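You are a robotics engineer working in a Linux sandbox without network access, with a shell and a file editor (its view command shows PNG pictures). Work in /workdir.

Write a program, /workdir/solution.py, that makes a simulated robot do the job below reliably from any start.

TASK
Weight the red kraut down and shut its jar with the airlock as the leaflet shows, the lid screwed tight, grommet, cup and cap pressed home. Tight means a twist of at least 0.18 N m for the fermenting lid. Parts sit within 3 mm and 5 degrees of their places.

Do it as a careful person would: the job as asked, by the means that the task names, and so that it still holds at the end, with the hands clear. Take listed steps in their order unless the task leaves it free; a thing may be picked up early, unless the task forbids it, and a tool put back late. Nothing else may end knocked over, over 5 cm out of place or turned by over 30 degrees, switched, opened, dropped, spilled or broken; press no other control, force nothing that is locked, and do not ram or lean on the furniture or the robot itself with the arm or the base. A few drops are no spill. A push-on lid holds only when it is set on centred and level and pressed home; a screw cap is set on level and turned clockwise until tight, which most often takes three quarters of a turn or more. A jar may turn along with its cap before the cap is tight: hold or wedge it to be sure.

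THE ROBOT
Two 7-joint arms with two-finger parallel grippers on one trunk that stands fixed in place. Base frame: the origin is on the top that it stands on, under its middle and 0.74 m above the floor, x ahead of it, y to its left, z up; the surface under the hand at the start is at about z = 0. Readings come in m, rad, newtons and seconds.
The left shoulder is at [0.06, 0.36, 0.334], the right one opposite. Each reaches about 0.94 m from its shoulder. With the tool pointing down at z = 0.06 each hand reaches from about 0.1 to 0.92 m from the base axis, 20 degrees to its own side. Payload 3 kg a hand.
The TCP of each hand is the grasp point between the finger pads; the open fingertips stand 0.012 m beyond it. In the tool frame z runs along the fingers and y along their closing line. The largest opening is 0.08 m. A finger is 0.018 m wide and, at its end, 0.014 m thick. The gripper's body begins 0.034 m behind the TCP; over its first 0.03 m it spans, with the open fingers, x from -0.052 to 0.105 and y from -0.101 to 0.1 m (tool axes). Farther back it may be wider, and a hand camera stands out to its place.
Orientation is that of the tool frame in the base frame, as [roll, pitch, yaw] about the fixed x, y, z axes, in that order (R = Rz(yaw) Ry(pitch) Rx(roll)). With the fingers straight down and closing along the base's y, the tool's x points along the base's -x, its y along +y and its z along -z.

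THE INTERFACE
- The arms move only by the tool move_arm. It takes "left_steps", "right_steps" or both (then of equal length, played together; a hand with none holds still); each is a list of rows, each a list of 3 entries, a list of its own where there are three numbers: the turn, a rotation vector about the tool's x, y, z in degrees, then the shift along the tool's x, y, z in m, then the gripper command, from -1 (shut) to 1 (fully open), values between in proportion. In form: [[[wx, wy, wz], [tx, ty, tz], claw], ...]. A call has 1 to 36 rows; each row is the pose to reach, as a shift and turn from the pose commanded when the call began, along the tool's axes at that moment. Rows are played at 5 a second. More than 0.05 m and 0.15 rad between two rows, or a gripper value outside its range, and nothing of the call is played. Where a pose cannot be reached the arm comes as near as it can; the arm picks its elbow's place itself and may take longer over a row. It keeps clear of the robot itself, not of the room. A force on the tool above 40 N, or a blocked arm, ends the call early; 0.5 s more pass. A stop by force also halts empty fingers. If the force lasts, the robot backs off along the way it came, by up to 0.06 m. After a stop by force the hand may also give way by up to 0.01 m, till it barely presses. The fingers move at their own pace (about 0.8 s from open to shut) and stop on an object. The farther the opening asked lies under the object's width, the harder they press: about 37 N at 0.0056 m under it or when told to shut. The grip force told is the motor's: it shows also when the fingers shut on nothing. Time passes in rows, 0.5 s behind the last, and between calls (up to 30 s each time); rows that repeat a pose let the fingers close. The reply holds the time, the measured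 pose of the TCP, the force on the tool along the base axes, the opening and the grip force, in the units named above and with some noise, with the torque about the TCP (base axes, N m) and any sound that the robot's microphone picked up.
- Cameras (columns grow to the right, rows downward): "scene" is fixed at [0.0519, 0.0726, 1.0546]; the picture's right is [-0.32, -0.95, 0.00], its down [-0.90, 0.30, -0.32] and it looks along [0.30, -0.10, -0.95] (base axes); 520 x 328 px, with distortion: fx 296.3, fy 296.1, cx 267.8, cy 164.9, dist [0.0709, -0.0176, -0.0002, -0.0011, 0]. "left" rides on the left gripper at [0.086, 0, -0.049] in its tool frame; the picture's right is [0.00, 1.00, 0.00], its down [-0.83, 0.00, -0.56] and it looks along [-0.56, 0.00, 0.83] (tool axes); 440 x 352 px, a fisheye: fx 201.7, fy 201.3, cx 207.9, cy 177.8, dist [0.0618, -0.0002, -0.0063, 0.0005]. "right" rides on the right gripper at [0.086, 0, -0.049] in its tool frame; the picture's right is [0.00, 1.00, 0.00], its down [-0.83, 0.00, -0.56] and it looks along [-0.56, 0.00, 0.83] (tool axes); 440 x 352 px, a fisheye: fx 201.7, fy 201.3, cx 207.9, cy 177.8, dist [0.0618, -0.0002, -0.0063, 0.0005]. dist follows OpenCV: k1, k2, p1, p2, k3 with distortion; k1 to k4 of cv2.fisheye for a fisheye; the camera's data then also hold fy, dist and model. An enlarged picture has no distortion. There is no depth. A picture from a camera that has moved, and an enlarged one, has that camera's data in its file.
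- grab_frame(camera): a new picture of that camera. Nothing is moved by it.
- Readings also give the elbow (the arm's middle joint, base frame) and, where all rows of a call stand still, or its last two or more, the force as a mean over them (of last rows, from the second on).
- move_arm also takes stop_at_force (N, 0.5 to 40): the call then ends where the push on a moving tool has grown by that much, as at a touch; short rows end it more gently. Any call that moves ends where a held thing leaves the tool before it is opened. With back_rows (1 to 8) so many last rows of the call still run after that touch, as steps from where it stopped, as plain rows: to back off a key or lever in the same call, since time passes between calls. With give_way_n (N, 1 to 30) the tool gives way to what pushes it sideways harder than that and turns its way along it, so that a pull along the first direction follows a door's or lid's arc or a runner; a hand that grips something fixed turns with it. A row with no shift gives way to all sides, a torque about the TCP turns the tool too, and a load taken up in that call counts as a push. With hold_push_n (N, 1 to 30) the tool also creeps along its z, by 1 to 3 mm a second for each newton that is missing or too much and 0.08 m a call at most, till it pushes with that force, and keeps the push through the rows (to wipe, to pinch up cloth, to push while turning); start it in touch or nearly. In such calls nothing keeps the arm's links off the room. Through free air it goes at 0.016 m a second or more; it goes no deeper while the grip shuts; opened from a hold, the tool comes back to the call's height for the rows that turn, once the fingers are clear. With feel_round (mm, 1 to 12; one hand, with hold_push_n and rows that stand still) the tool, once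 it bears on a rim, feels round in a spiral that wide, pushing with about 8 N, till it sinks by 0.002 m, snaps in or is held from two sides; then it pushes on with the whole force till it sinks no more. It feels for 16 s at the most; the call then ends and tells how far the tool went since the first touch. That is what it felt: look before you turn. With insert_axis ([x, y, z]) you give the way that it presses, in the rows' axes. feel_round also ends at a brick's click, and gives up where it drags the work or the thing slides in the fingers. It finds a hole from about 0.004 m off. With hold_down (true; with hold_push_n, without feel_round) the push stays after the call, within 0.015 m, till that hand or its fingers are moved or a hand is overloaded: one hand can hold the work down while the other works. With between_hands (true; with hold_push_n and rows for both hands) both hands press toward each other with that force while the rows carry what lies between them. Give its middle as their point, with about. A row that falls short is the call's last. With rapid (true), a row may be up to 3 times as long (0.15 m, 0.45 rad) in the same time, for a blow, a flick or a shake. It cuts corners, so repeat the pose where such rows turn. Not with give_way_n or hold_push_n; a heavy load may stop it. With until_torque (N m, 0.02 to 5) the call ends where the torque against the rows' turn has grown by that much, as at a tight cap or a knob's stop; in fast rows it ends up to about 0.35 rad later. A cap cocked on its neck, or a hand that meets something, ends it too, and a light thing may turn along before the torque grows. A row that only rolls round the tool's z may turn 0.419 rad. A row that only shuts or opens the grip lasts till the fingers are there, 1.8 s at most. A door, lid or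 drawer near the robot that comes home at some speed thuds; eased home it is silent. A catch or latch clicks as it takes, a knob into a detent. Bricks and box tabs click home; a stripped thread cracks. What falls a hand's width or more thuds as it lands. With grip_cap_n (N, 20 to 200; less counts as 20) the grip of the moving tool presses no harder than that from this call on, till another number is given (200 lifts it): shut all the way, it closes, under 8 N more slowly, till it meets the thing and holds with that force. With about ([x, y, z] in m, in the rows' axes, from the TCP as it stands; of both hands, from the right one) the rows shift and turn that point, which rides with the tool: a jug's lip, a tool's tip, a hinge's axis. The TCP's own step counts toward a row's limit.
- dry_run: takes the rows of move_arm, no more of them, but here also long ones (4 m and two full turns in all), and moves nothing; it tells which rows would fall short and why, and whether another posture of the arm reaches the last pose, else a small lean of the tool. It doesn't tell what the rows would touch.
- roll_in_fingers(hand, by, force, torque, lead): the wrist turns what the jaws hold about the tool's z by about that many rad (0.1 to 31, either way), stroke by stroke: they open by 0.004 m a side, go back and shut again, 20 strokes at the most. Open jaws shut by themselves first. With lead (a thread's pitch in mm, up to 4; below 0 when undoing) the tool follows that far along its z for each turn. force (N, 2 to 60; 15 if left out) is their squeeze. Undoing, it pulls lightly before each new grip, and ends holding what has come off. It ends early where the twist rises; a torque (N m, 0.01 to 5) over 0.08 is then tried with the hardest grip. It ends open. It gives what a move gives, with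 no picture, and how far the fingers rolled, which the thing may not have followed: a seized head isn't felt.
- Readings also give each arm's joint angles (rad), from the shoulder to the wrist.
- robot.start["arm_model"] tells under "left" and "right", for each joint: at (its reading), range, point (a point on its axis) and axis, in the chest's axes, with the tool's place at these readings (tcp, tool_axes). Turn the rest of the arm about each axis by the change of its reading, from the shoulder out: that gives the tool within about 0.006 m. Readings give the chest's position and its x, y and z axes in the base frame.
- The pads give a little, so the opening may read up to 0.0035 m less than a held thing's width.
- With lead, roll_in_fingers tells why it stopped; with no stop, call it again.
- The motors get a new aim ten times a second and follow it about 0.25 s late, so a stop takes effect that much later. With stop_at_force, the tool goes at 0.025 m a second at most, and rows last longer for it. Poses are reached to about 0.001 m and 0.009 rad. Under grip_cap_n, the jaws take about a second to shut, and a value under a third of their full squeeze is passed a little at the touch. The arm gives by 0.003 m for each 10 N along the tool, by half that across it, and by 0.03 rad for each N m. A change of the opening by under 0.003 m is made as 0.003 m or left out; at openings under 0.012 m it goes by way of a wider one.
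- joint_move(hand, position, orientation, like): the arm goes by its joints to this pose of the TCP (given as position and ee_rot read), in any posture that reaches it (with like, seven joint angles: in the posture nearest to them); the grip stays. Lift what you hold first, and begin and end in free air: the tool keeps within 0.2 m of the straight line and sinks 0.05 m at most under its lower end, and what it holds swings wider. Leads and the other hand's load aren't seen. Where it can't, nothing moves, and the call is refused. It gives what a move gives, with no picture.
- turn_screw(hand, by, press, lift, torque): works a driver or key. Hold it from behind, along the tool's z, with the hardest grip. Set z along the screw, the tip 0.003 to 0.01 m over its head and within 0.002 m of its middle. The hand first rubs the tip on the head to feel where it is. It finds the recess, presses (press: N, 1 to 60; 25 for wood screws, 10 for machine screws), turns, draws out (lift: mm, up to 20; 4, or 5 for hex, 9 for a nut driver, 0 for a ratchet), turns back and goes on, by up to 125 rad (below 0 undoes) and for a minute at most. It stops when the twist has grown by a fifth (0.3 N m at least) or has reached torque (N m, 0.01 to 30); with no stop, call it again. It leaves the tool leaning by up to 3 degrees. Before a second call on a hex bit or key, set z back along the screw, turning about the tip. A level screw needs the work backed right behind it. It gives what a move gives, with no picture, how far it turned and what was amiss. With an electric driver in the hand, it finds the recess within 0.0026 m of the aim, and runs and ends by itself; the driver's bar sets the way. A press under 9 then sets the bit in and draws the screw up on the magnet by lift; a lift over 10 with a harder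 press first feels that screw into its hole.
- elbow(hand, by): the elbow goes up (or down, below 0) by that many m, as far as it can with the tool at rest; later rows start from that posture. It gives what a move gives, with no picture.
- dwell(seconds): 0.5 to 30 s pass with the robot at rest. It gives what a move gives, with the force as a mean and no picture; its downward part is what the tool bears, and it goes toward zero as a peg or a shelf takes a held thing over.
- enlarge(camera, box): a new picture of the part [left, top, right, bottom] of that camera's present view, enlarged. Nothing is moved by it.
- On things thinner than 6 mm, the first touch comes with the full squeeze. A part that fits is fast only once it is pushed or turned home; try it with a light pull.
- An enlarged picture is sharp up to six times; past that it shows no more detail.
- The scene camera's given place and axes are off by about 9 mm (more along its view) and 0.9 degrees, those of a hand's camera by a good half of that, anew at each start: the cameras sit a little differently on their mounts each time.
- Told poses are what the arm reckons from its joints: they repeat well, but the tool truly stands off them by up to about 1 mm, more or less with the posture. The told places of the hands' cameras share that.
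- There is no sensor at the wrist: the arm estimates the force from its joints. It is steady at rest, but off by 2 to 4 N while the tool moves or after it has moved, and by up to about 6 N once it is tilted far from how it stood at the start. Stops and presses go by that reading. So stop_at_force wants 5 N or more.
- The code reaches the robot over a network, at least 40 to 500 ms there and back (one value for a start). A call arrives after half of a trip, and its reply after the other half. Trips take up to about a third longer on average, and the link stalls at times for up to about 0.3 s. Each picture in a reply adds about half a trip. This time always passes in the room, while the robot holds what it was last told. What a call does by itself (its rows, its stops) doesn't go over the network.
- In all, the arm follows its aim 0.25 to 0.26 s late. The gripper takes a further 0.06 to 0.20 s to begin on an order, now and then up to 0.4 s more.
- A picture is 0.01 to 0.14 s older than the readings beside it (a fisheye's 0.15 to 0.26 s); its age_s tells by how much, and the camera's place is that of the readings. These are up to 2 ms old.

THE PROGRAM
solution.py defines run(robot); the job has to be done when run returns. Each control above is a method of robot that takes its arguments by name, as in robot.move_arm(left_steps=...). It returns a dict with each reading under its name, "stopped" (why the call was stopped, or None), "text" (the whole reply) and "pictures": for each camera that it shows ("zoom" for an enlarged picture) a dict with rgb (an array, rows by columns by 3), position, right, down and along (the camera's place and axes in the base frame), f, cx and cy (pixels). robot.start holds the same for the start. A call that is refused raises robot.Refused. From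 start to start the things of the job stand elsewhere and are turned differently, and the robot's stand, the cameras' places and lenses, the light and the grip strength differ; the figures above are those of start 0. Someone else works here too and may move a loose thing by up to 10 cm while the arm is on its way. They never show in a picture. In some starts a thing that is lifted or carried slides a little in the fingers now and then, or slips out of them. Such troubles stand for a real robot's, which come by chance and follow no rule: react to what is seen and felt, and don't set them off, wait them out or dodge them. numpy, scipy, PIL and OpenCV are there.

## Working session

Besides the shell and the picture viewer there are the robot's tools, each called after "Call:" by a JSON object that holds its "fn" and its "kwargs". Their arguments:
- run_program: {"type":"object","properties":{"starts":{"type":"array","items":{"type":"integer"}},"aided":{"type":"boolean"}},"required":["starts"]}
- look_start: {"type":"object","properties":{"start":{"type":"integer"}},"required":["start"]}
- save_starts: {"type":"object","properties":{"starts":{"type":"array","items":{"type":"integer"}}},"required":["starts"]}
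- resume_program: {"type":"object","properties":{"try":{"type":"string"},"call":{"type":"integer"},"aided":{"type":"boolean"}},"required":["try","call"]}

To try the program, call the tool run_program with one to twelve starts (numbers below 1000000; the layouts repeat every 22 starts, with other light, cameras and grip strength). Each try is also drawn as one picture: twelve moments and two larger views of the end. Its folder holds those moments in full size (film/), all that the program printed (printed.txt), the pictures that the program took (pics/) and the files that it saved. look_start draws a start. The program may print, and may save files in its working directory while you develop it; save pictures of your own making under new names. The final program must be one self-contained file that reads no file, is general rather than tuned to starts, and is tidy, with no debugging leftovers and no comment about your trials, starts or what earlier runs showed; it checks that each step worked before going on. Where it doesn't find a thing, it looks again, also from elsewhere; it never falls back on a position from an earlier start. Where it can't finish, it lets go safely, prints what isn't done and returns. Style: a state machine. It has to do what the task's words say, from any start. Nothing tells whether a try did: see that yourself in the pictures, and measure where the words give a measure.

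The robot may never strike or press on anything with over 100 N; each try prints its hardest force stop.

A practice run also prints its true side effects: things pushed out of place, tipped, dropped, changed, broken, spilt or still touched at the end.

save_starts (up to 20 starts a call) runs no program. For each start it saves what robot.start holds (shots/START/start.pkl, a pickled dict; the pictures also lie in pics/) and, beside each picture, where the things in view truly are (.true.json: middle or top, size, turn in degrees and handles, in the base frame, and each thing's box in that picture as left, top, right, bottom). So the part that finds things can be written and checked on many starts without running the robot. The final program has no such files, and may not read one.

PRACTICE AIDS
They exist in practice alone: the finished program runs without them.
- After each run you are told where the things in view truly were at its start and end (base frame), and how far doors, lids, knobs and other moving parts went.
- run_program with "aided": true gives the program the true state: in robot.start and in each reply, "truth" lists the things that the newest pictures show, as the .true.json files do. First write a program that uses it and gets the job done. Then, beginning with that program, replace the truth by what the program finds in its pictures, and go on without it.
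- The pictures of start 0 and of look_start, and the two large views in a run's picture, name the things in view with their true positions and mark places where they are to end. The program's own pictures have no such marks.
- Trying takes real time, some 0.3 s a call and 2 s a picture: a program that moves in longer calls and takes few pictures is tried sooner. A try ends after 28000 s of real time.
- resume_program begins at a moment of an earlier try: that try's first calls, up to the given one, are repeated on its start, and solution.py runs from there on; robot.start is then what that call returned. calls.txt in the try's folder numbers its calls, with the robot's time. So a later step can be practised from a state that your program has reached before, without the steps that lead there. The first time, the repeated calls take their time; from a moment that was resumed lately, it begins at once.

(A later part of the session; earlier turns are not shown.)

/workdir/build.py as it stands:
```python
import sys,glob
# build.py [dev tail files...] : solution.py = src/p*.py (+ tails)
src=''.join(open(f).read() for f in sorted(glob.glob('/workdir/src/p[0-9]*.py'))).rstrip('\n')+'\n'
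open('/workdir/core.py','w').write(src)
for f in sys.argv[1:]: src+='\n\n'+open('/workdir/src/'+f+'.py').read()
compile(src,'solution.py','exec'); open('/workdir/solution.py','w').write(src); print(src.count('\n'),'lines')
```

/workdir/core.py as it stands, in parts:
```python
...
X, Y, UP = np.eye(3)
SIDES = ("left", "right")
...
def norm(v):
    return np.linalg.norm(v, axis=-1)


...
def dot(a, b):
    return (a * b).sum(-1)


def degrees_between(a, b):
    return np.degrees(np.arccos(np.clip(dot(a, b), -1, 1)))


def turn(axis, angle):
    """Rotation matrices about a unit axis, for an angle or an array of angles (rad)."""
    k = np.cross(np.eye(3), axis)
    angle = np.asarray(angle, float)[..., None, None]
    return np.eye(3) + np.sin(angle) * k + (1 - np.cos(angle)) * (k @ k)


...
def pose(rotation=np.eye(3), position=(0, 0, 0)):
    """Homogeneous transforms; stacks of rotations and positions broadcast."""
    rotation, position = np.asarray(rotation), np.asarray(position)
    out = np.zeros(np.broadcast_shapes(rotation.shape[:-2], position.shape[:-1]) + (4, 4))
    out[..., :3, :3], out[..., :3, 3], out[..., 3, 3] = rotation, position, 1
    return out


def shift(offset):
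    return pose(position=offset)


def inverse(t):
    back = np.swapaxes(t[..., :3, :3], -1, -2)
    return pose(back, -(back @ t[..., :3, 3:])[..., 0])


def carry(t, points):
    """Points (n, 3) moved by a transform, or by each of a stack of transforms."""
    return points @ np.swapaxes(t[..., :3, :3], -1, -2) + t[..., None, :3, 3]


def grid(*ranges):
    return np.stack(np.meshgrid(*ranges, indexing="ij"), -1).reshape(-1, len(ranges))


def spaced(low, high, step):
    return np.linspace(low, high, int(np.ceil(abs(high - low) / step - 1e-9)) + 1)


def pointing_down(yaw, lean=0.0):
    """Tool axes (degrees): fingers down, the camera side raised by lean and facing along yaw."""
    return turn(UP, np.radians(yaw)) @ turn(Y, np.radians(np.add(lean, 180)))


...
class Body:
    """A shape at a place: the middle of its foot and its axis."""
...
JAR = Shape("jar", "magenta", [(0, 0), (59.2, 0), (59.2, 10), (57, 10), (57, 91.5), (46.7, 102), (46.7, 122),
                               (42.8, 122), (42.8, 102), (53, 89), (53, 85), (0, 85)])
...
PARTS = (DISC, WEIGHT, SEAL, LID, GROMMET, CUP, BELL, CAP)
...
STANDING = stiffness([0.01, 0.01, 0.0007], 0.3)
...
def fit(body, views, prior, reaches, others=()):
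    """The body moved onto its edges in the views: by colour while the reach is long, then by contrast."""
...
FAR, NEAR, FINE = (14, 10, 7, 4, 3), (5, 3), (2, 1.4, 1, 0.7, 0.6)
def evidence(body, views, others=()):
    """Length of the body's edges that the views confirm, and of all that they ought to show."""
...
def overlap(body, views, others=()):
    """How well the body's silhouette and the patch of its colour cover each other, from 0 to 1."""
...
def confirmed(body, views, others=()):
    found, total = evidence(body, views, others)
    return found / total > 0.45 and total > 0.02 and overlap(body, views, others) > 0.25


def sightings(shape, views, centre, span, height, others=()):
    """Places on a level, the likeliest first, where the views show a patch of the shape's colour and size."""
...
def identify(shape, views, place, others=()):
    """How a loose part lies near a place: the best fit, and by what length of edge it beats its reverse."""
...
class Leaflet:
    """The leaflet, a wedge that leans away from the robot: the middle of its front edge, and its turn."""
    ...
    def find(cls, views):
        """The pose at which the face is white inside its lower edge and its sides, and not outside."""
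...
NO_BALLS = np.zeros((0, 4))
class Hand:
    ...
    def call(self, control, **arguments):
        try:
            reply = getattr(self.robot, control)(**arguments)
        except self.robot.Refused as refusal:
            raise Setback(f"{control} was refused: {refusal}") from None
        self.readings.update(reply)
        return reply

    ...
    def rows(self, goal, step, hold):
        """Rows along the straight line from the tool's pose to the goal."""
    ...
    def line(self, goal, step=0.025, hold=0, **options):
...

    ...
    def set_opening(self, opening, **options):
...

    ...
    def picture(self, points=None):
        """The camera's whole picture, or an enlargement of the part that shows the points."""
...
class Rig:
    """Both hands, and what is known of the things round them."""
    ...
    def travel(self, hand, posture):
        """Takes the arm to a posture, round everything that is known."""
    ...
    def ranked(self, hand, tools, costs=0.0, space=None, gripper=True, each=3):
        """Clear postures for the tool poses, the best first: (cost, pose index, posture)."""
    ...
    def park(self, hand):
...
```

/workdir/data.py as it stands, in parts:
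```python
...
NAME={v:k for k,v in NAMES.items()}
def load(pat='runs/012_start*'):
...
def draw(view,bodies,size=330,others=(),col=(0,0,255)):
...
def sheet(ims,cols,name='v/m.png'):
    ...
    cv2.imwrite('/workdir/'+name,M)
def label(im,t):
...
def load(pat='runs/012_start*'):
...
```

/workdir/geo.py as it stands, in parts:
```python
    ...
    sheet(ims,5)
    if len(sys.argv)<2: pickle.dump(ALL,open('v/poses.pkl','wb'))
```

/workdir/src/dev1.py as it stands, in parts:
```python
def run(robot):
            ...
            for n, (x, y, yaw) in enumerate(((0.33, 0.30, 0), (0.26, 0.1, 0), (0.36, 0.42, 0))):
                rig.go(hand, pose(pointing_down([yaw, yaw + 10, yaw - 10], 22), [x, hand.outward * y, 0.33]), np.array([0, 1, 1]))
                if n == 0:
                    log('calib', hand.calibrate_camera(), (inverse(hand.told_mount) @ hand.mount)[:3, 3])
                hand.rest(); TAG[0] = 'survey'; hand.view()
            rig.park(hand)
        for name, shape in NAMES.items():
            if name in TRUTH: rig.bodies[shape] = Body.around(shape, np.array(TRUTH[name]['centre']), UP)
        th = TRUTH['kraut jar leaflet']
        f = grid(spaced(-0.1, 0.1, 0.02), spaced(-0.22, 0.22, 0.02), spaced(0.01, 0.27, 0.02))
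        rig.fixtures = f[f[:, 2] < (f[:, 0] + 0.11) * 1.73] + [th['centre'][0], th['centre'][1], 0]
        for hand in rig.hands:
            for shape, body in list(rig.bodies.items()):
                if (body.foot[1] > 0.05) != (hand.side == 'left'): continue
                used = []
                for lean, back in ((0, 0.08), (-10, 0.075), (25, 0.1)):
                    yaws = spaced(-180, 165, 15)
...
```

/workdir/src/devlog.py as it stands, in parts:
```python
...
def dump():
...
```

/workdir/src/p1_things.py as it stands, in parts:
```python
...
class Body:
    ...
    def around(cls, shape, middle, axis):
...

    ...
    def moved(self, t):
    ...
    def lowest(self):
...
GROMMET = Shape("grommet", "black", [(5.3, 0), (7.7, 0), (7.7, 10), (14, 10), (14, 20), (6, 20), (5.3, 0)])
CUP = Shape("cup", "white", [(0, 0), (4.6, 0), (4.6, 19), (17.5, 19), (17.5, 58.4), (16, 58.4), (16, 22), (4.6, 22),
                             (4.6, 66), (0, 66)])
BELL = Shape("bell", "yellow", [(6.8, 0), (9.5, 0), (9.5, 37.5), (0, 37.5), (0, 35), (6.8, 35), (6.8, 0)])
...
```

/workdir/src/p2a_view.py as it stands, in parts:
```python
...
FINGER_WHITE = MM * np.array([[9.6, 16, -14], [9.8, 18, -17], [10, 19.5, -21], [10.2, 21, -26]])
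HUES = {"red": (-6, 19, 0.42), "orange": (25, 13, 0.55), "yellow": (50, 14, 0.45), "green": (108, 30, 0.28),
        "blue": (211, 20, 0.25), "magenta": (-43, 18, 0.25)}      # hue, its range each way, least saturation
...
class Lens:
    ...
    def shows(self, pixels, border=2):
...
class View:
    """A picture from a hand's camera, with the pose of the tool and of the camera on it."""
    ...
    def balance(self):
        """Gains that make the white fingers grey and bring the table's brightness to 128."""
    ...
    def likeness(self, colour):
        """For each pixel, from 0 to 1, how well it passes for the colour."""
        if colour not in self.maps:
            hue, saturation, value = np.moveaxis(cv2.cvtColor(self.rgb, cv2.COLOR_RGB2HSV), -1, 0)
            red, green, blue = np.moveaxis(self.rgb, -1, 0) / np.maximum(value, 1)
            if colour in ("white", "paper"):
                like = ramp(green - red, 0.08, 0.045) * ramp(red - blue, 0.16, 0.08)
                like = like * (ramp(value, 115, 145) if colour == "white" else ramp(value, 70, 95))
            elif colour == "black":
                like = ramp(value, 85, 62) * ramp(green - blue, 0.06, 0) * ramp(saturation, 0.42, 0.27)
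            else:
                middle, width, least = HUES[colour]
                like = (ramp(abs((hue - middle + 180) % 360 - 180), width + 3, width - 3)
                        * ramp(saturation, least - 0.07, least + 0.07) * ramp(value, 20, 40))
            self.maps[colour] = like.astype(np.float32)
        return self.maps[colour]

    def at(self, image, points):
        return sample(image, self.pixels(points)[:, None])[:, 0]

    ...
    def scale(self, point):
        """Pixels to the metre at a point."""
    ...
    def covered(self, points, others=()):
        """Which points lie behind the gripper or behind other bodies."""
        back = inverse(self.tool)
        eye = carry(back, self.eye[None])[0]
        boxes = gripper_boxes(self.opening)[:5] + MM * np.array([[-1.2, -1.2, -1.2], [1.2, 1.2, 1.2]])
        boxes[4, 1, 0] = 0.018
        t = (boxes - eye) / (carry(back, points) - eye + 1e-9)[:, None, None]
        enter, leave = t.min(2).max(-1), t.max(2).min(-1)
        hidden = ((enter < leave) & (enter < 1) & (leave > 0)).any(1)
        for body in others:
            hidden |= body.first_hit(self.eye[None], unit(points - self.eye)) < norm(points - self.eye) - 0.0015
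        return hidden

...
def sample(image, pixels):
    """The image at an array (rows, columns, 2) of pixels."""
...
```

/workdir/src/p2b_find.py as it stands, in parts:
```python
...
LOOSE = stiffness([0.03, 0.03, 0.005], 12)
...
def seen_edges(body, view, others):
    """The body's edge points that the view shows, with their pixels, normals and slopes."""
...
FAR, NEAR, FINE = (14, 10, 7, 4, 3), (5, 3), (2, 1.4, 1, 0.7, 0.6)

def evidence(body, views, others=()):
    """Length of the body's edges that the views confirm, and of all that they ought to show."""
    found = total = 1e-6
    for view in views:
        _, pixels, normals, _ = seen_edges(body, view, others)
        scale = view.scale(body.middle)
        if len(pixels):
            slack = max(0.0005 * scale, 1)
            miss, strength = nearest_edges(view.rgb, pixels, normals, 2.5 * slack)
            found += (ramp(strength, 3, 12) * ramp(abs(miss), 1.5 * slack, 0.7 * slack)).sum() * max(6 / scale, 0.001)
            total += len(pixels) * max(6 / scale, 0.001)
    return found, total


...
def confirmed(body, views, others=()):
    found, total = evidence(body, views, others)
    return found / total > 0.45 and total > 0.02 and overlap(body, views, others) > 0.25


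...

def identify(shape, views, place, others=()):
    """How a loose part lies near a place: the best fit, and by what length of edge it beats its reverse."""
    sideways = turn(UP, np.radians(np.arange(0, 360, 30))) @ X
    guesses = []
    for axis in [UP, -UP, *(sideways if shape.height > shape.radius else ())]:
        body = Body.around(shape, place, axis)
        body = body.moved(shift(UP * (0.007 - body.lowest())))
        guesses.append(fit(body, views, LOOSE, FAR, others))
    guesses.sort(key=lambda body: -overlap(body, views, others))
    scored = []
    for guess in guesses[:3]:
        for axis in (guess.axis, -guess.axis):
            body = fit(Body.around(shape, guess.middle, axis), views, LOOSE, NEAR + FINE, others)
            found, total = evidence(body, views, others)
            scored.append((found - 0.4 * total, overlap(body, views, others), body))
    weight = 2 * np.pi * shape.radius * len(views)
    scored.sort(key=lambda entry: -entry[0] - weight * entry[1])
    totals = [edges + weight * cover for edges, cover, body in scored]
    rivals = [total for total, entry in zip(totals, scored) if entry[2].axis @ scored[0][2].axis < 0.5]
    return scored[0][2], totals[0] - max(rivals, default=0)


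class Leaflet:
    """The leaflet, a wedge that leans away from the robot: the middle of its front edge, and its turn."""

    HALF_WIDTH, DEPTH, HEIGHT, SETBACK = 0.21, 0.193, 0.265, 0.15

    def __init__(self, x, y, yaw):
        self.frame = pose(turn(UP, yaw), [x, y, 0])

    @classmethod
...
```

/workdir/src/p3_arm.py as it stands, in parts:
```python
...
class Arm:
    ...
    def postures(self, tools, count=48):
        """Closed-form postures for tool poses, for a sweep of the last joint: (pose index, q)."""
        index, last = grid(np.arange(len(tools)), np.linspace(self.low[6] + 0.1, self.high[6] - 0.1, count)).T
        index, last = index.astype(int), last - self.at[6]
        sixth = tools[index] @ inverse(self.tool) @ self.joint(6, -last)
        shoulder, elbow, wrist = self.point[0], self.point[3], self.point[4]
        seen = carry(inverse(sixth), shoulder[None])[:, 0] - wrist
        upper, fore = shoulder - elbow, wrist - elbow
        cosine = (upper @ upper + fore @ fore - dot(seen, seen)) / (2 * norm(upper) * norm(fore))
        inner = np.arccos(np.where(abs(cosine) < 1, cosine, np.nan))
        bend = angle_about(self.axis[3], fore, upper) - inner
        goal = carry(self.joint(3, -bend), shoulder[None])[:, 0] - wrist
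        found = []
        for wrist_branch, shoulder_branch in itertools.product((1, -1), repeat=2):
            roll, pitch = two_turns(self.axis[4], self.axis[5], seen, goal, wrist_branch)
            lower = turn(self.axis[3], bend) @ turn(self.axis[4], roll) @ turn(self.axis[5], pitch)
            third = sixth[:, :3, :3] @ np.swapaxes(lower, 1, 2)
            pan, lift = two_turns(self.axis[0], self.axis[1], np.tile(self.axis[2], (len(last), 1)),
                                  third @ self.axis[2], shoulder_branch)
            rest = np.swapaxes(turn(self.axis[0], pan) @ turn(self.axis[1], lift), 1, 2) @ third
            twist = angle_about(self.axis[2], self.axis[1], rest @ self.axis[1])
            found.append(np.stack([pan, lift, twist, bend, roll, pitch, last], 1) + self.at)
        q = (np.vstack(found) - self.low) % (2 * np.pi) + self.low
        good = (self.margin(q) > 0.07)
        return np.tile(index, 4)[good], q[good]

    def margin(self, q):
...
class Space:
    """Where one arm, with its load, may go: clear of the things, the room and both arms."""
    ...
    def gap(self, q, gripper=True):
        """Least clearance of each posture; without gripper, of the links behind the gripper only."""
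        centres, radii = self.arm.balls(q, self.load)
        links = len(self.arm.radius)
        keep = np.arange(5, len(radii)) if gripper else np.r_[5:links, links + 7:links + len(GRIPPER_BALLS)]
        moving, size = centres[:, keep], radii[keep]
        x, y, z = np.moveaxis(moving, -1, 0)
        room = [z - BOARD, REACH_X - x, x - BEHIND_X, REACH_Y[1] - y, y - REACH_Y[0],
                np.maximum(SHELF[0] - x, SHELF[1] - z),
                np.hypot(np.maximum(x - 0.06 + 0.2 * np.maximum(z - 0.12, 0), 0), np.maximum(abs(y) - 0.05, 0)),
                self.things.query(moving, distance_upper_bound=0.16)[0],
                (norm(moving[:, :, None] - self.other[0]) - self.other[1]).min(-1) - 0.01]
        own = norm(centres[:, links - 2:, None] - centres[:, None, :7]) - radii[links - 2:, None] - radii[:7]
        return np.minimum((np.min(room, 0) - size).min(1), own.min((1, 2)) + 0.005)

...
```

View /workdir/v/m.png

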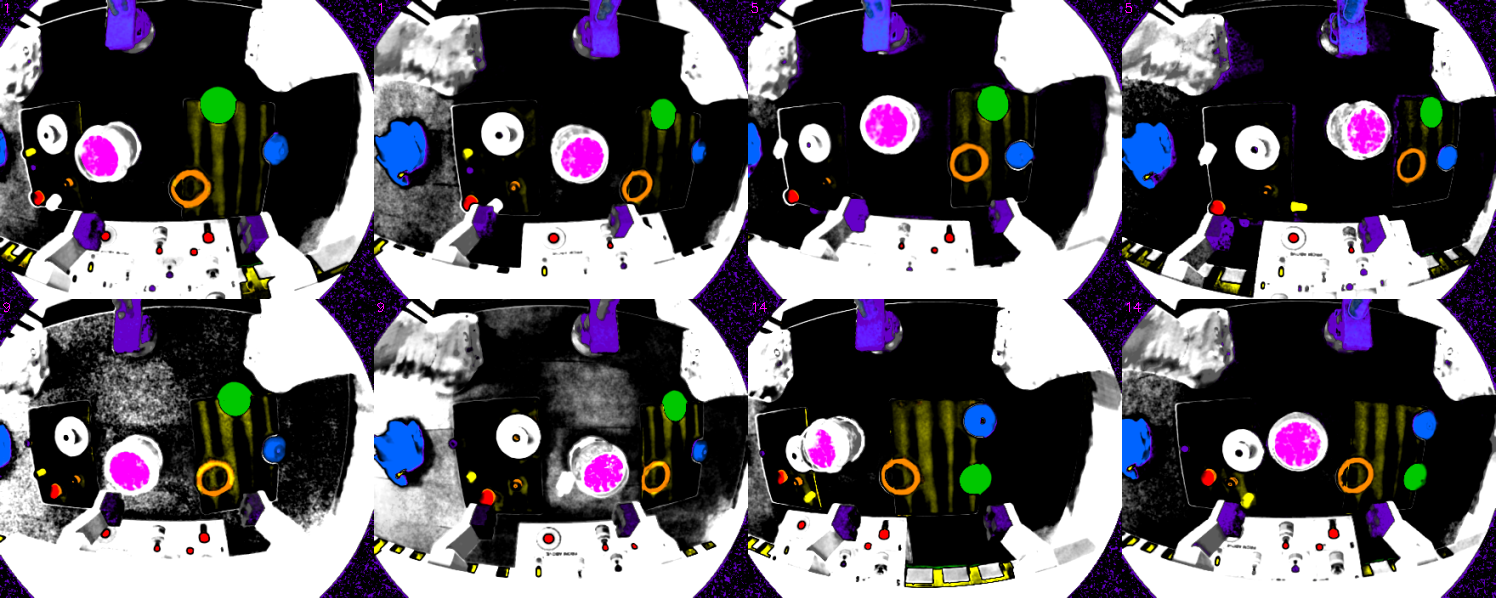

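```bash
cd /workdir && sed -i 's/like = ramp(green - red, 0.08, 0.045) \* ramp/like = ramp(green - (red + blue) \/ 2, 0.04, 0.02) * ramp/; s/"yellow": (50, 14, 0.45)/"yellow": (51, 14, 0.52)/' src/p2a_view.py && python3 build.py && cat > /tmp/t_find.py <<'EOF'
import sys,time; sys.path.insert(0,'/workdir')
from data import *
PO=pickle.load(open('v/poses.pkl','rb')); bad=[]
for k,L in load():
    sv=[s for s in L['store'] if s[0]=='survey']; TR={**L['truth'],**sv[-1][4],**sv[2][4]}
    G={h:View(*[s for s in sv if s[1]==h][0][2]).balance() for h in SIDES}
    V=[View(*s[2],G[s[1]]) for s in sv]
    t=time.time(); lf=Leaflet.find(V); th=TR['kraut jar leaflet']
    out=f"{k} leaf {(carry(lf.frame,np.array([[0.0965,0,0]]))[0]-th['centre'])[:2]*1e3} {np.degrees(np.arctan2(lf.frame[1,0],lf.frame[0,0]))-th['yaw']-90:.1f} t{time.time()-t:.1f} "
    oth=[lf]
    for sh in (JAR,)+PARTS:
        pl=sightings(sh,V,(0.38,0),(0.3,0.62),0.11 if sh is JAR else 0.025,oth); d=[norm((p-TR[NAME[sh]]['centre'])[:2]) for p in pl]
        i=int(np.argmin(d)) if d else -1; out+=f"{sh.name[:4]} {i}/{len(pl)} {d[i]*1e3 if d else -1:.0f}; "
        if sh is JAR: oth.append(Body(JAR,pl[0]*[1,1,0]))
    print(out,'t%.1f'%(time.time()-t))
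    out='   '
    for sh in (JAR,)+PARTS:
        S=[s for s in L['store'] if s[0]==sh.name]
        if not S: continue
        ref=[Body(sh,f,a) for kk,f,a in PO[sh.name] if kk==k][0]; S=[s for s in S if s[4][NAME[sh]]['centre']==S[-1][4][NAME[sh]]['centre']]
        W=[View(*s[2],G[s[1]]) for s in S]; out+=sh.name[:4]+' '
        for vs in [[w] for w in W]+[W[:2]]:
            pl=sightings(sh,vs,ref.middle,0.08,0.11 if sh is JAR else 0.025,[lf])
            if not pl: out+='none,'; continue
            if sh is JAR: b=fit(Body(JAR,pl[0]*[1,1,0]),vs,STANDING,(2.5,2.5)+FINE); m=0
            else: b,m=identify(sh,vs,pl[0],[lf])
            e=b.middle-ref.middle; a=degrees_between(b.axis,ref.axis); ok=confirmed(b,vs,[lf])
            if norm(e)>0.002 or a>4 or not ok or (sh is JAR and norm(e[:2])>0.0007):
                f,tt=evidence(b,vs,[lf]); out+=f"[{len(vs)}v e{norm(e)*1e3:.1f} a{a:.0f} m{m*1e3:.0f} q{f/tt:.2f} o{overlap(b,vs,[lf]):.2f}]"; bad.append(label(draw(vs[0],[b],210),f'{k} {len(vs)}v e{norm(e)*1e3:.1f} a{a:.0f} {ok}'))
            else: out+='%.0f,'%(m*1e3)
    print(out,'t%.1f'%(time.time()-t),flush=True)
print(len(bad)); sheet(bad[:28],7)
EOF
time python3 /tmp/t_find.py
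```

```text
956 lines
1 leaf [ 3.4  -0.66] -0.4 t3.2 jar 0/1 0; pack 0/1 4; weig 0/4 5; seal 0/1 2; lid 0/4 2; grom 0/4 1; cup 0/4 0; bell 0/2 1; cap 0/3 1;  t11.4
   jar [1v e2.7 a0 m0 q0.53 o0.30][1v e1.7 a0 m0 q0.59 o0.20]0,[2v e0.4 a0 m0 q0.56 o0.25]pack 65,58,67,108,weig 286,138,[1v e17.3 a168 m53 q0.90 o0.92]219,seal 505,602,488,1141,lid 478,246,390,551,grom 61,71,32,170,cup 0,34,37,32,bell 15,11,23,29,cap 59,51,58,108, t21.7
2 leaf [2.5 3. ] 0.0 t3.1 jar 0/1 1; pack 0/1 3; weig 0/4 3; seal 0/1 2; lid 0/4 1; grom 0/4 5; cup 0/4 5; bell 0/2 9; cap 0/3 4;  t11.3
   jar 0,[1v e0.9 a0 m0 q0.56 o0.20]0,0,pack 37,37,weig [1v e17.8 a175 m53 q0.48 o0.93][1v e18.0 a174 m53 q0.46 o0.94]83,222,seal 568,608,424,1168,lid 495,475,506,1039,grom 60,59,[1v e0.7 a5 m44 q0.81 o0.85]122,cup 71,49,45,95,bell [1v e9.3 a90 m4 q0.56 o0.34]14,22,43,cap 55,[1v e10.8 a99 m5 q0.43 o0.79]71,[2v e3.3 a88 m25 q0.33 o0.82] t21.6
3 leaf [-0.54  0.89] 0.7 t3.2 jar 0/1 1; pack 0/2 6; weig 0/4 1; seal 0/1 3; lid 0/4 2; grom 0/4 1; cup 0/4 4; bell 0/2 1; cap 0/2 4;  t11.6
   jar 0,[1v e4.1 a0 m0 q0.44 o0.18]0,[2v e0.9 a0 m0 q0.57 o0.25]pack 293,293,weig [1v e17.8 a175 m41 q0.49 o0.94][1v e17.8 a174 m41 q0.45 o0.73]113,220,seal 557,607,425,1141,lid 457,458,492,954,grom 59,76,27,145,cup 34,[1v e3.6 a15 m88 q0.65 o0.90][1v e2.3 a16 m88 q0.69 o0.91]355,bell 17,13,[1v e2.2 a175 m12 q0.65 o0.82]29,cap 32,60,133,91, t22.1
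4 leaf [2.46 1.11] 0.3 t3.3 jar 0/1 1; pack 0/2 6; weig 0/4 1; seal 0/1 2; lid 0/4 2; grom 0/4 1; cup 0/4 10; bell 0/2 1; cap 0/2 2;  t12.1
   jar 0,[1v e2.5 a0 m0 q0.51 o0.23]0,0,pack 262,217,118,weig [1v e13.7 a172 m44 q0.48 o0.75]260,93,624,seal 531,550,452,1126,lid 481,240,364,589,grom 56,75,41,132,cup 42,192,41,106,bell 9,10,12,19,cap 48,43,46,91, t24.3
5 leaf [-0.6   2.66] 0.4 t3.3 jar 0/1 1; pack 0/1 3; weig 0/4 5; seal 0/1 4; lid 0/4 2; grom 0/4 6; cup 0/4 4; bell 0/2 11; cap 0/3 5;  t11.7
   jar 0,[1v e26.1 a1 m0 q0.25 o0.06]0,[2v e0.4 a0 m0 q0.61 o0.19]pack 53,53,weig [1v e14.7 a173 m45 q0.46 o0.94][1v e16.3 a173 m18 q0.45 o0.69]104,103,seal 495,564,409,881,lid 481,471,530,1022,grom 60,78,[1v e0.7 a5 m42 q0.82 o0.87]96,cup [1v e10.8 a180 m5 q0.71 o0.85]174,55,29,bell [1v e0.6 a180 m14 q0.90 o0.92][1v e0.7 a179 m19 q0.81 o0.88][1v e2.5 a0 m13 q0.83 o0.94][2v e0.6 a180 m36 q0.87 o0.90]cap 51,40,42,89, t23.3
6 leaf [ 2.46 -0.11] -0.3 t3.3 jar 0/1 1; pack 0/1 4; weig 0/4 3; seal 0/1 7; lid 0/4 2; grom 0/4 1; cup 0/4 1; bell 0/1 10; cap 0/3 4;  t12.4
   jar 0,[1v e0.2 a0 m0 q0.55 o0.20]0,0,pack 64,50,53,143,weig [1v e17.9 a175 m44 q0.48 o0.93][1v e19.6 a175 m43 q0.46 o0.90]108,228,seal 491,557,484,1084,lid [1v e2.2 a1 m431 q0.78 o0.75][1v e2.8 a1 m494 q0.96 o0.94][2v e2.8 a1 m388 q0.51 o0.85]grom 60,72,[1v e1.4 a5 m35 q0.83 o0.93]129,cup 5,2,23,48,bell 10,[1v e0.6 a179 m16 q0.91 o0.46][1v e2.1 a1 m0 q0.94 o0.97][2v e0.8 a179 m4 q0.81 o0.72]cap 58,44,74,102, t24.2
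9 leaf [4.5 0. ] 0.0 t3.3 jar 0/1 1; pack 0/1 3; weig 0/4 1; seal 0/1 3; lid 0/4 1; grom 0/4 3; cup 0/4 9; bell 0/2 2; cap 0/3 4;  t12.1
   jar 0,[1v e0.8 a0 m0 q0.60 o0.16]0,[2v e0.5 a0 m0 q0.60 o0.22]pack 217,57,116,weig [1v e16.8 a174 m38 q0.52 o0.67][1v e4.3 a4 m3 q0.50 o0.87]105,[2v e3.9 a6 m74 q0.40 o0.76]seal 454,577,400,1027,lid 468,470,579,981,grom [1v e5.8 a73 m21 q0.51 o0.59][1v e1.5 a5 m45 q0.90 o0.66]77,cup [1v e11.3 a179 m13 q0.69 o0.72][1v e0.5 a4 m59 q0.72 o0.84]12,48,bell 15,16,22,31,cap 62,52,71,111, t23.4
11 leaf [0.49 2.45] -0.1 t3.3 jar 0/1 2; pack 0/2 7; weig 0/4 2; seal 0/1 8; lid 0/4 2; grom 0/4 0; cup 0/4 4; bell 0/2 1; cap 0/2 1;  t12.0
   jar 0,[1v e11.9 a0 m0 q0.29 o0.10]0,[2v e0.2 a0 m0 q0.63 o0.20]pack 274,[1v e26.0 a165 m10 q1.00 o0.95]107,weig 267,[1v e13.4 a172 m33 q0.48 o0.76]93,642,seal 517,535,451,995,lid 460,[1v e4.2 a6 m53 q0.36 o0.61]483,951,grom 56,79,[1v e0.8 a5 m34 q0.84 o0.93]132,cup 120,[1v e10.6 a180 m9 q0.72 o0.86][1v e2.7 a3 m35 q0.77 o0.93][2v e11.1 a180 m2 q0.69 o0.87]bell 11,12,17,22,cap 34,4,[1v e4.2 a22 m37 q0.75 o0.90]36, t23.8
14 leaf [ 3.46 -1.11] -0.3 t3.2 jar 0/1 2; pack 0/2 4; weig 0/4 1; seal 0/1 2; lid 0/4 2; grom 0/4 3; cup 0/4 8; bell 0/1 2; cap 0/2 2;  t11.6
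   jar 0,[1v e2.1 a1 m0 q0.51 o0.22][1v e0.9 a1 m0 q0.72 o0.50]0,pack 64,68,60,123,weig 273,273,seal 575,612,418,1275,lid [1v e5.6 a5 m95 q0.38 o0.79]456,403,961,grom 59,63,[1v e1.6 a4 m34 q0.83 o0.90]145,bell 12,10,17,22,cap 54,51,67,97, t20.1
17 leaf [3.49 2.55] 0.1 t3.4 jar 0/1 2; pack 0/1 0; weig 0/4 3; seal 0/1 2; lid 0/4 2; grom 0/4 7; cup 0/4 6; bell 0/2 2; cap 0/3 4;  t12.2
   jar 0,[1v e2.0 a0 m0 q0.54 o0.21]0,0,pack 54,57,50,114,weig [1v e17.8 a175 m48 q0.50 o0.96]107,119,233,seal 547,444,441,1119,lid [1v e3.8 a3 m111 q0.42 o0.70]238,377,521,grom 47,54,50,51,cup 27,2,30,12,bell 10,9,15,22,cap 41,31,50,72, t24.5
66
real	3m49.723s
user	5m24.294s
sys	0m5.527s
```

View /workdir/v/m.png

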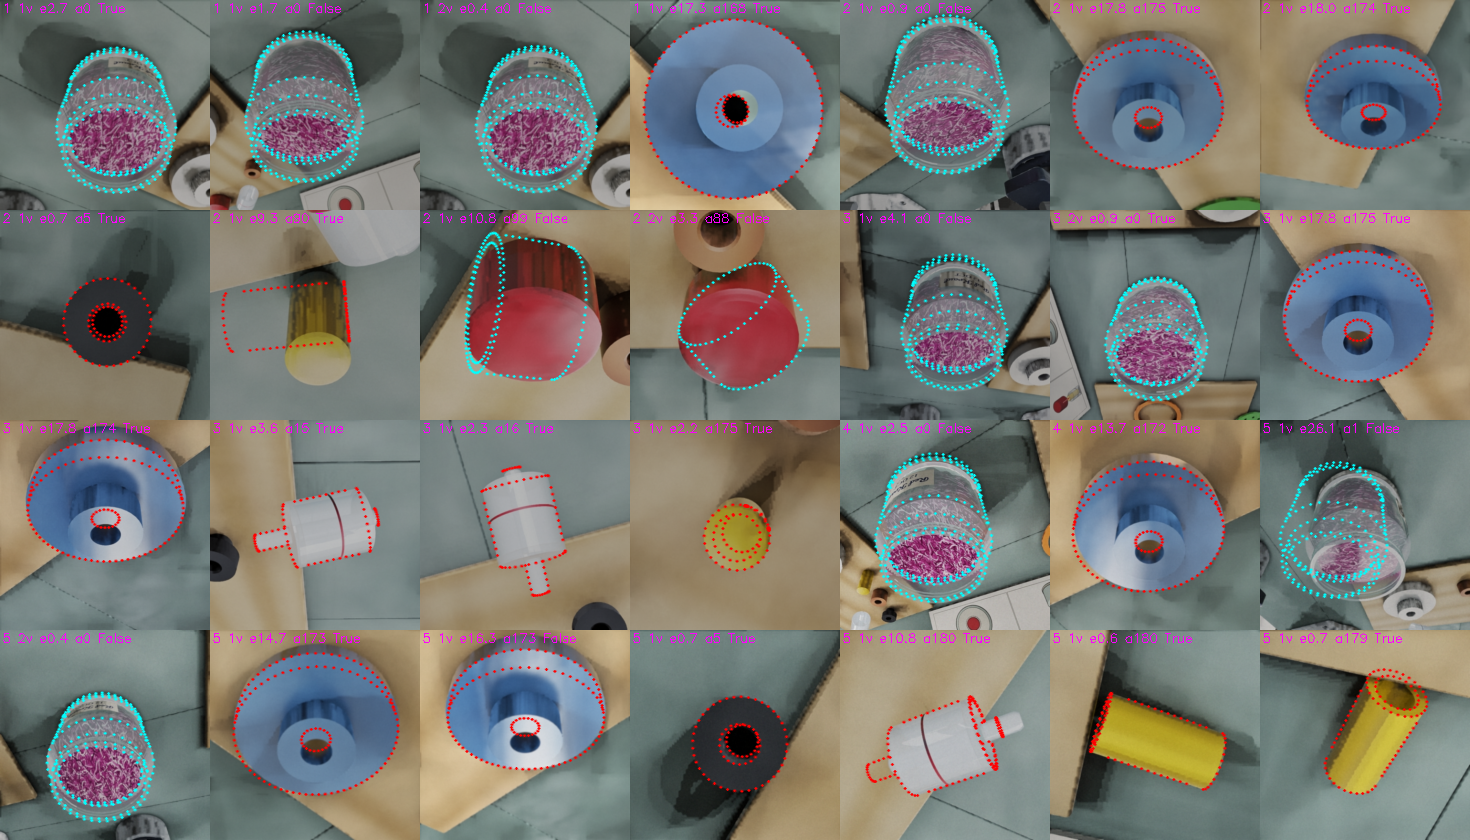

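```bash
cd /workdir && python3 - <<'EOF'
s=open('src/p1_things.py').read()
s=s.replace('''(17.5, 19), (17.5, 58.4), (16, 58.4), (16, 22), (4.6, 22),
                             (4.6, 66), (0, 66)])''','''(17.5, 19), (17.5, 42.3), (17.5, 43.7), (17.5, 58.4),
                             (16, 58.4), (16, 22), (4.6, 22), (4.6, 66), (0, 66)])''')
open('src/p1_things.py','w').write(s)
s=open('src/p2a_view.py').read()
s=s.replace('''        t = (boxes - eye) / (carry(back, points) - eye + 1e-9)[:, None, None]
        enter, leave = t.min(2).max(-1), t.max(2).min(-1)
        hidden = ((enter < leave) & (enter < 1) & (leave > 0)).any(1)
''','''        sight = carry(back, points) - eye + 1e-9
        hidden = sight[:, 2] < -1.4 * sight[:, 0]
        t = (boxes - eye) / sight[hidden, None, None]
        enter, leave = np.minimum(t[:, :, 0], t[:, :, 1]).max(-1), np.maximum(t[:, :, 0], t[:, :, 1]).min(-1)
        hidden[hidden] = ((enter < leave) & (enter < 1) & (leave > 0)).any(1)
''')
s=s.replace('''    def at(self, image, points):''','''    def edge_strength(self, pixels, normals, blur):
        """From 0 to 1, how clearly an edge square to the normals passes each pixel (rows, columns, 2)."""
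        blur = max(round(blur), 1)
        if blur not in self.maps:
            down, right = np.gradient(cv2.GaussianBlur(self.rgb, (0, 0), blur), axis=(0, 1))
            self.maps[blur] = np.stack([dot(right, right) - dot(down, down), 2 * dot(right, down),
                                        dot(right, right) + dot(down, down)], -1) * (2.5 * blur) ** 2
        even, odd, power = np.moveaxis(sample(self.maps[blur], pixels), -1, 0)
        x, y = normals.T
        square = np.maximum(even * (x * x - y * y) + odd * 2 * x * y - 0.6 * power, 0) / 0.4
        return np.sqrt(square) / (np.sqrt(power) + 25) * self.lens.shows(pixels)

    def at(self, image, points):''')
open('src/p2a_view.py','w').write(s)
s=open('src/p2b_find.py').read()
i=s.index('def identify'); j=s.index('class Leaflet')
s=s[:i]+'''def identify(shape, views, place, others=()):
    """How a loose part lies near a place: the best fit, and by what length of edge it beats other ways."""
    def resting(axis, level):
        body = Body.around(shape, place, axis)
        return body.moved(shift(UP * (level - body.lowest())))

    sideways = turn(UP, np.radians(np.arange(0, 360, 30))) @ X if shape.height > shape.radius else ()
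    rough = [fit(resting(axis, 0.007), views, LOOSE, FAR, others) for axis in [UP, -UP, *sideways]]
    rough.sort(key=lambda body: -overlap(body, views, others))
    guesses = [Body.around(shape, body.middle, body.axis * sign) for body in rough[:3] for sign in (1, -1)]
    guesses += [resting(UP * sign, level) for sign in (1, -1) for level in (0, 0.01)]
    scored = []
    for guess in guesses:
        body = fit(slide(guess, views, 0.015, others), views, LOOSE, FINE, others)
        found, total = evidence(body, views, others)
        afloat = max(abs(body.lowest() - 0.005) - 0.009, 0) / 0.01 + max(min(abs(body.tilt - [0, 90, 180])) - 22, 0) / 15
        girth = 2 * np.pi * shape.radius * len(views)
        scored.append((found - 0.4 * total + girth * (overlap(body, views, others) - 0.5 * afloat), body))
    best, body = max(scored, key=lambda entry: entry[0])
    return body, best - max((score for score, rival in scored if rival.axis @ body.axis < 0.7), default=0)


'''+s[j:]
s=s.replace('''def evidence(''','''def slide(body, views, span, others=(), axes=(X, Y)):
    """The body shifted along two axes, by up to span, to where its edges meet the most in the views."""
    while span > 0.0015:
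        step = max(span / 12, 0.0004)
        offsets = grid(*[spaced(-span, span, step)] * 2) @ np.array(axes)
        score = -1e-3 * norm(offsets)
        for view in views:
            points, _, normals, _ = seen_edges(body, view, others)
            if len(points):
                pick = slice(None, None, len(points) // 120 + 1)
                pixels = view.pixels(points[pick] + offsets[:, None])
                score = score + view.edge_strength(pixels, normals[pick], 0.5 * step * view.scale(body.middle)).mean(1)
        body, span = body.moved(shift(offsets[score.argmax()])), step
    return body


def evidence(''')
s=s.replace("overlap(body, views, others) > 0.25","(body.shape is JAR or overlap(body, views, others) > 0.25)")
open('src/p2b_find.py','w').write(s)
EOF
python3 build.py && python3 geo.py cup | cut -c1-400 && cat > /tmp/t_find.py <<'EOF'
import sys,time,os; os.environ['OMP_NUM_THREADS']=os.environ['OPENBLAS_NUM_THREADS']='1'; sys.path.insert(0,'/workdir')
from data import *
from multiprocessing import Pool
cv2.setNumThreads(1)
PO=pickle.load(open('v/poses.pkl','rb'))
def one(a):
    k,L=a; bad=[]
    sv=[s for s in L['store'] if s[0]=='survey']; th=L['truth']['kraut jar leaflet']
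    G={h:View(*[s for s in sv if s[1]==h][0][2]).balance() for h in SIDES}
    t=time.time(); lf=Leaflet(th['centre'][0]-0.0965,th['centre'][1],np.radians(th['yaw']+90))
    out=f'{k} '
    for sh in (JAR,)+PARTS:
        S=[s for s in L['store'] if s[0]==sh.name]
        if not S or (sys.argv[1:] and sh.name.split()[-1] not in sys.argv): continue
        ref=[Body(sh,f,a) for kk,f,a in PO[sh.name] if kk==k][0]; S=[s for s in S if s[4][NAME[sh]]['centre']==S[-1][4][NAME[sh]]['centre']]
        if sh is BELL and k in (5,6): ref=Body.around(sh,ref.middle,-ref.axis)
        W=[View(*s[2],G[s[1]]) for s in S]; out+=sh.name[:4]+' '
        for vs in [[w] for w in W]+[W[:2]]:
            pl=sightings(sh,vs,ref.middle,0.08,0.11 if sh is JAR else 0.025,[lf])
            if not pl: out+='none,'; continue
            if sh is JAR: b=fit(slide(Body(JAR,pl[0]*[1,1,0]),vs,0.03),vs,STANDING,FINE[1:]); m=0
            else: b,m=identify(sh,vs,pl[0],[lf])
            e=b.middle-ref.middle; a=degrees_between(b.axis,ref.axis); ok=confirmed(b,vs,[lf])
            if norm(e)>0.003 or a>6 or not ok or (sh is JAR and norm(e[:2])>0.0007):
                f,tt=evidence(b,vs,[lf]); out+=f"[{len(vs)}v e{norm(e)*1e3:.1f} a{a:.0f} m{m*1e3:.0f} q{f/tt:.2f} o{overlap(b,vs,[lf]):.2f}]"; bad.append(label(draw(vs[0],[b],210),f'{k} {len(vs)}v e{norm(e)*1e3:.1f} a{a:.0f} {ok}'))
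            elif len(vs)>1: out+='%.0f,'%(m*1e3)
    return out+' t%.1f'%(time.time()-t),bad
R=Pool(2).map(one,list(load())); bad=sum([r[1] for r in R],[])
print('\n'.join(r[0] for r in R),len(bad)); sheet(bad[:21],7)
EOF
time python3 /tmp/t_find.py
```

```text
986 lines
cup r [ 4.58 17.46 17.49] z [ 1.01 18.94 22.74 41.76 41.77 58.52 66.  ]
   edges (r,z,n,mad,med): (5,L 623 0.08 +0.01) (5,1 283 0.26 -0.04) (5,19 136 0.29 +0.23) (5,66 282 0.25 -0.03) (17,23 395 0.26 -0.02) (17,59 1191 0.09 -0.01) (17,L 1390 0.08 +0.00) (17,19 1453 0.23 +0.03) (17,42 1210 0.15 -0.00) (17,42 1211 0.15 +0.00) (17,59 1264 0.09 -0.00)
   vs truth mean [ 0.09 -0.09  0.15 -0.3 ] sd [0.57 0.36 0.71 0.46]
1 jar [1v e2.2 a0 m0 q0.54 o0.30][1v e1.9 a0 m0 q0.56 o0.20][2v e2.2 a0 m0 q0.46 o0.25]pack 400,weig 378,seal 837,lid 714,grom 169,cup 127,bell 29,cap 108, t15.2
2 jar [1v e0.9 a0 m0 q0.56 o0.20]0,pack weig 256,seal 905,lid 1037,grom 122,cup 132,bell 29,cap 100, t15.1
3 jar 0,pack weig 253,seal 854,lid 953,grom 184,cup [1v e1.1 a6 m103 q0.57 o0.91][1v e1.2 a7 m106 q0.59 o0.92]113,bell 29,cap [1v e6.4 a28 m21 q0.71 o0.78]91, t15.1
4 jar 0,pack 644,weig 622,seal 803,lid 775,grom 164,cup 207,bell 20,cap 91, t14.9
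5 jar 0,pack weig 261,seal 879,lid 1022,grom 98,cup 65,bell [1v e2.5 a180 m19 q0.83 o0.94]35,cap 90, t15.2
6 jar [1v e1.3 a1 m0 q0.55 o0.20]0,pack 455,weig 271,seal 823,lid 599,grom 176,cup 170,bell [1v e1.1 a179 m11 q0.93 o0.98][1v e0.6 a179 m8 q0.84 o0.46][1v e2.1 a179 m0 q0.94 o0.97][2v e1.4 a178 m21 q0.80 o0.72]cap 89, t14.9
9 jar 0,pack 405,weig 644,seal 793,lid 979,grom 139,cup 123,bell 32,cap 112, t14.9
11 jar 0,pack 482,weig 634,seal 765,lid 952,grom 185,cup 138,bell 22,cap [1v e4.2 a22 m14 q0.75 o0.90]36, t15.4
14 jar [1v e2.0 a1 m0 q0.63 o0.23][1v e0.9 a1 m0 q0.72 o0.50][2v e1.5 a1 m0 q0.55 o0.27]pack 416,weig seal 956,lid 959,grom 145,bell 23,cap 97, t11.5
17 jar [1v e2.1 a1 m0 q0.54 o0.34][1v e2.2 a0 m0 q0.55 o0.21][2v e2.3 a1 m0 q0.52 o0.28]pack 404,weig 267,seal 857,lid 675,grom 96,cup 80,bell 22,cap 73, t14.9 20
real	1m27.368s
user	2m26.468s
sys	0m0.902s
```

View /workdir/v/m.png

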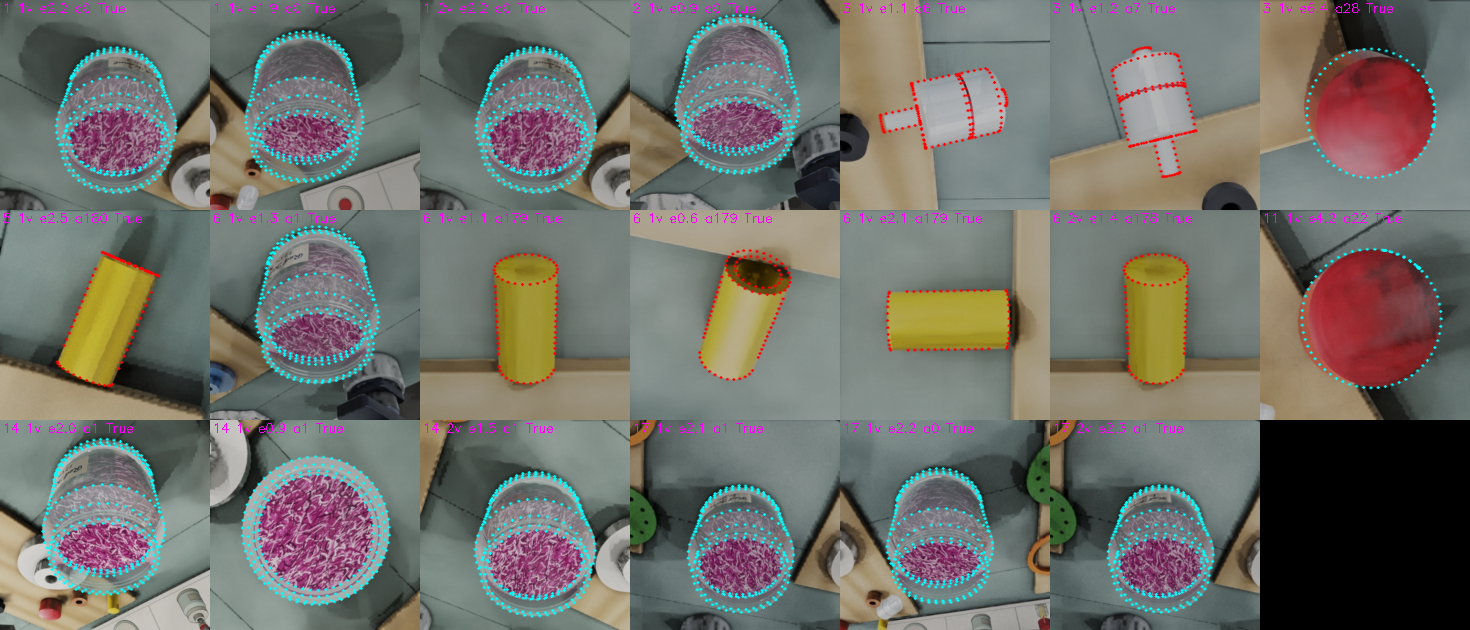

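```bash
cd /workdir && sed -i 's/(17.5, 42.3), (17.5, 43.7)/(17.5, 41.1), (17.5, 42.5)/' src/p1_things.py && python3 - <<'EOF'
s=open('src/p3_arm.py').read()
s=s.replace("own.min((1, 2)) + 0.005)","own.min((1, 2)) - 0.018)").replace("good = (self.margin(q) > 0.07)","good = self.margin(q) > 0.11")
open('src/p3_arm.py','w').write(s)
EOF
cat > src/dev2.py <<'EOF'
def run(robot):
    try:
        rig = Rig(robot); L, R = rig.hands
        for hand in rig.hands:
            t = hand.tool
            if t[2, 3] < 0.37: hand.line(shift(UP * (0.37 - t[2, 3])) @ t)
            t = hand.tool
            if t[0, 3] > 0.5: hand.line(shift(X * (0.5 - t[0, 3])) @ t, step=0.04)
        for hand in rig.hands: rig.park(hand)
        for hand in rig.hands: hand.set_opening(0.03)
        for name, ra, rb in (('crossed', 0, 90), ('parallel', 0, 180)):
            best = []
            for x, z, pitch, yaw, roll in grid([0.3, 0.38], [0.3, 0.4], [-30, 0, 30], [-30, 0, 30], spaced(-180, 135, 45)):
                A = pose(pointing_down(90 + yaw, 90 + pitch) @ turn(UP, np.radians(roll)), [x, 0, z])
                B = A @ pose(turn(X, np.pi) @ turn(UP, np.radians(rb)), [0, 0, 0.11])
                a = next(rig.ranked(L, A[None], space=Space(L.arm, NO_BALLS, rig.points(), (np.zeros((1, 3)), np.zeros(1)))), None)
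                b = a and next(rig.ranked(R, B[None], space=Space(R.arm, NO_BALLS, rig.points(), (np.zeros((1, 3)), np.zeros(1)))), None)
                if b: best.append((a[0] + b[0], (x, z, pitch, yaw, roll), a[2], b[2], A, B))
            best.sort(key=lambda e: e[0]); log(name, len(best), [(round(e[0], 1), np.array(e[1]).tolist()) for e in best[:4]], best[0][2], best[0][3])
            _, _, qa, qb, A, B = best[0]
            rig.travel(L, qa); rig.travel(R, qb)
            R.picture(); L.picture()
            r = R.call('dry_run', right_steps=R.rows(R.tool @ shift([0, 0, 0.125]), 0.005, 0)); log(r['text'][:700])
            r = R.line(R.tool @ shift([0, 0, 0.108 if name == 'crossed' else 0.08]), step=0.01); log((inverse(L.tool) @ R.tool)[:3, 3])
            R.picture(); L.picture()
            R.line(R.tool @ shift([0, 0, -0.1]))
            rig.park(R); rig.park(L)
    except Exception:
        log(traceback.format_exc()); print(traceback.format_exc()[-600:])
    dump()
EOF
python3 build.py devlog dev2 && python3 mock.py 3 && grep -v '^  #' /tmp/mock/log.txt
```

```text
1059 lines
crossed 65 [(np.float64(1.9), [0.38, 0.4, 30.0, 0.0, 90.0]), (np.float64(2.0), [0.38, 0.4, 30.0, 0.0, -180.0]), (np.float64(2.1), [0.38, 0.4, 30.0, 0.0, 0.0]), (np.float64(2.7), [0.38, 0.4, 0.0, 0.0, -45.0])] [ 0.2828 -0.1002  0.187   2.7209  2.2326  1.8261 -1.0872] [ 0.1624 -0.6991  0.1591  2.6158  1.2381  1.1908  1.3734]

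[-0.    -0.     0.002]
parallel 63 [(np.float64(1.9), [0.38, 0.4, 30.0, 0.0, -180.0]), (np.float64(2.0), [0.38, 0.4, 30.0, 0.0, 0.0]), (np.float64(2.0), [0.38, 0.4, 30.0, 0.0, 45.0]), (np.float64(2.2), [0.38, 0.4, 30.0, 0.0, 90.0])] [ 0.4388 -0.0981  0.0304  2.7194  2.2231  1.8146 -2.6656] [ 0.1624 -0.6991  0.1591  2.6158  1.2381  1.1908  1.3734]

[-0.   -0.    0.03]
```

Call:
{"fn": "run_program", "kwargs": {"starts": [3], "aided": true}}

```text
start 3: the program ran to its end; ended at 17 s after 9 calls; force stops 0; side effects: none; picture: runs/013_start3/film.png
truly, at the start (base frame, m): kraut jar middle [0.346, -0.004, 0.061], turned 89.0 degrees; packing disc middle [0.154, 0.239, 0.023], turned -102.0 degrees; pickling weight middle [0.291, 0.327, 0.024], turned 159.0 degrees; jar seal middle [0.349, 0.195, 0.015], turned -156.0 degrees; airlock bell middle [0.376, -0.231, 0.029], turned -143.0 degrees; fermenting lid middle [0.271, -0.177, 0.03], turned -155.0 degrees; rubber grommet middle [0.336, -0.291, 0.02], turned 158.0 degrees; airlock cup middle [0.359, -0.352, 0.024], turned -90.0 degrees; airlock cap middle [0.467, -0.334, 0.019], turned 145.0 degrees; kraut jar leaflet middle [0.587, -0.022, 0.133], turned -89.0 degrees; blue t-shirt middle [0.285, -0.566, 0.028], its own corners (two of the hem, then the upper outer ends) [[0.222, -0.548, 0.002], [0.251, -0.635, 0.002], [0.281, -0.662, 0.001], [0.241, -0.484, 0.001]], the middle of its top edge [0.385, -0.587, 0.002], 20% lying open; kraut jar parts board middle [0.315, 0.23, 0.005], turned -90.0 degrees; kraut jar parts board middle [0.315, -0.23, 0.015], turned -90.0 degrees
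truly, at the end (base frame, m): kraut jar middle [0.346, -0.004, 0.061], turned 89.0 degrees; packing disc middle [0.154, 0.239, 0.023], turned -102.0 degrees; pickling weight middle [0.291, 0.327, 0.024], turned 159.0 degrees; jar seal middle [0.349, 0.195, 0.015], turned -156.0 degrees; airlock bell middle [0.376, -0.231, 0.029], turned -143.0 degrees; fermenting lid middle [0.271, -0.177, 0.03], turned -155.0 degrees; rubber grommet middle [0.336, -0.291, 0.02], turned 158.0 degrees; airlock cup middle [0.359, -0.352, 0.024], turned -90.0 degrees; airlock cap middle [0.467, -0.334, 0.019], turned 145.0 degrees; kraut jar parts board middle [0.315, 0.23, 0.005], turned -90.0 degrees; kraut jar leaflet middle [0.587, -0.022, 0.133], turned -89.0 degrees; blue t-shirt middle [0.285, -0.566, 0.028], its own corners (two of the hem, then the upper outer ends) [[0.222, -0.548, 0.002], [0.251, -0.635, 0.002], [0.281, -0.662, 0.001], [0.241, -0.484, 0.001]], the middle of its top edge [0.385, -0.587, 0.002], 20% lying open
solution.py", line 952, in travel
    hand.hop(hand.posture, stop)
    ~~~~~~~~^^^^^^^^^^^^^^^^^^^^
  File "solution.py", line 889, in hop
    reply = self.call("joint_move", hand=self.side, position=path[-1].tolist(), like=goal.tolist(),
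                      orientation=Rotation.from_matrix(tools[-1, :3, :3]).as_euler("xyz").tolist())
  File "solution.py", line 1003, in call
    r = _call(self, control, **k)
  File "solution.py", line 822, in call
    raise Setback(f"{control} was refused: {refusal}") from None
<run_path>.Setback: joint_move was refused: it found no way there; nothing moved
```

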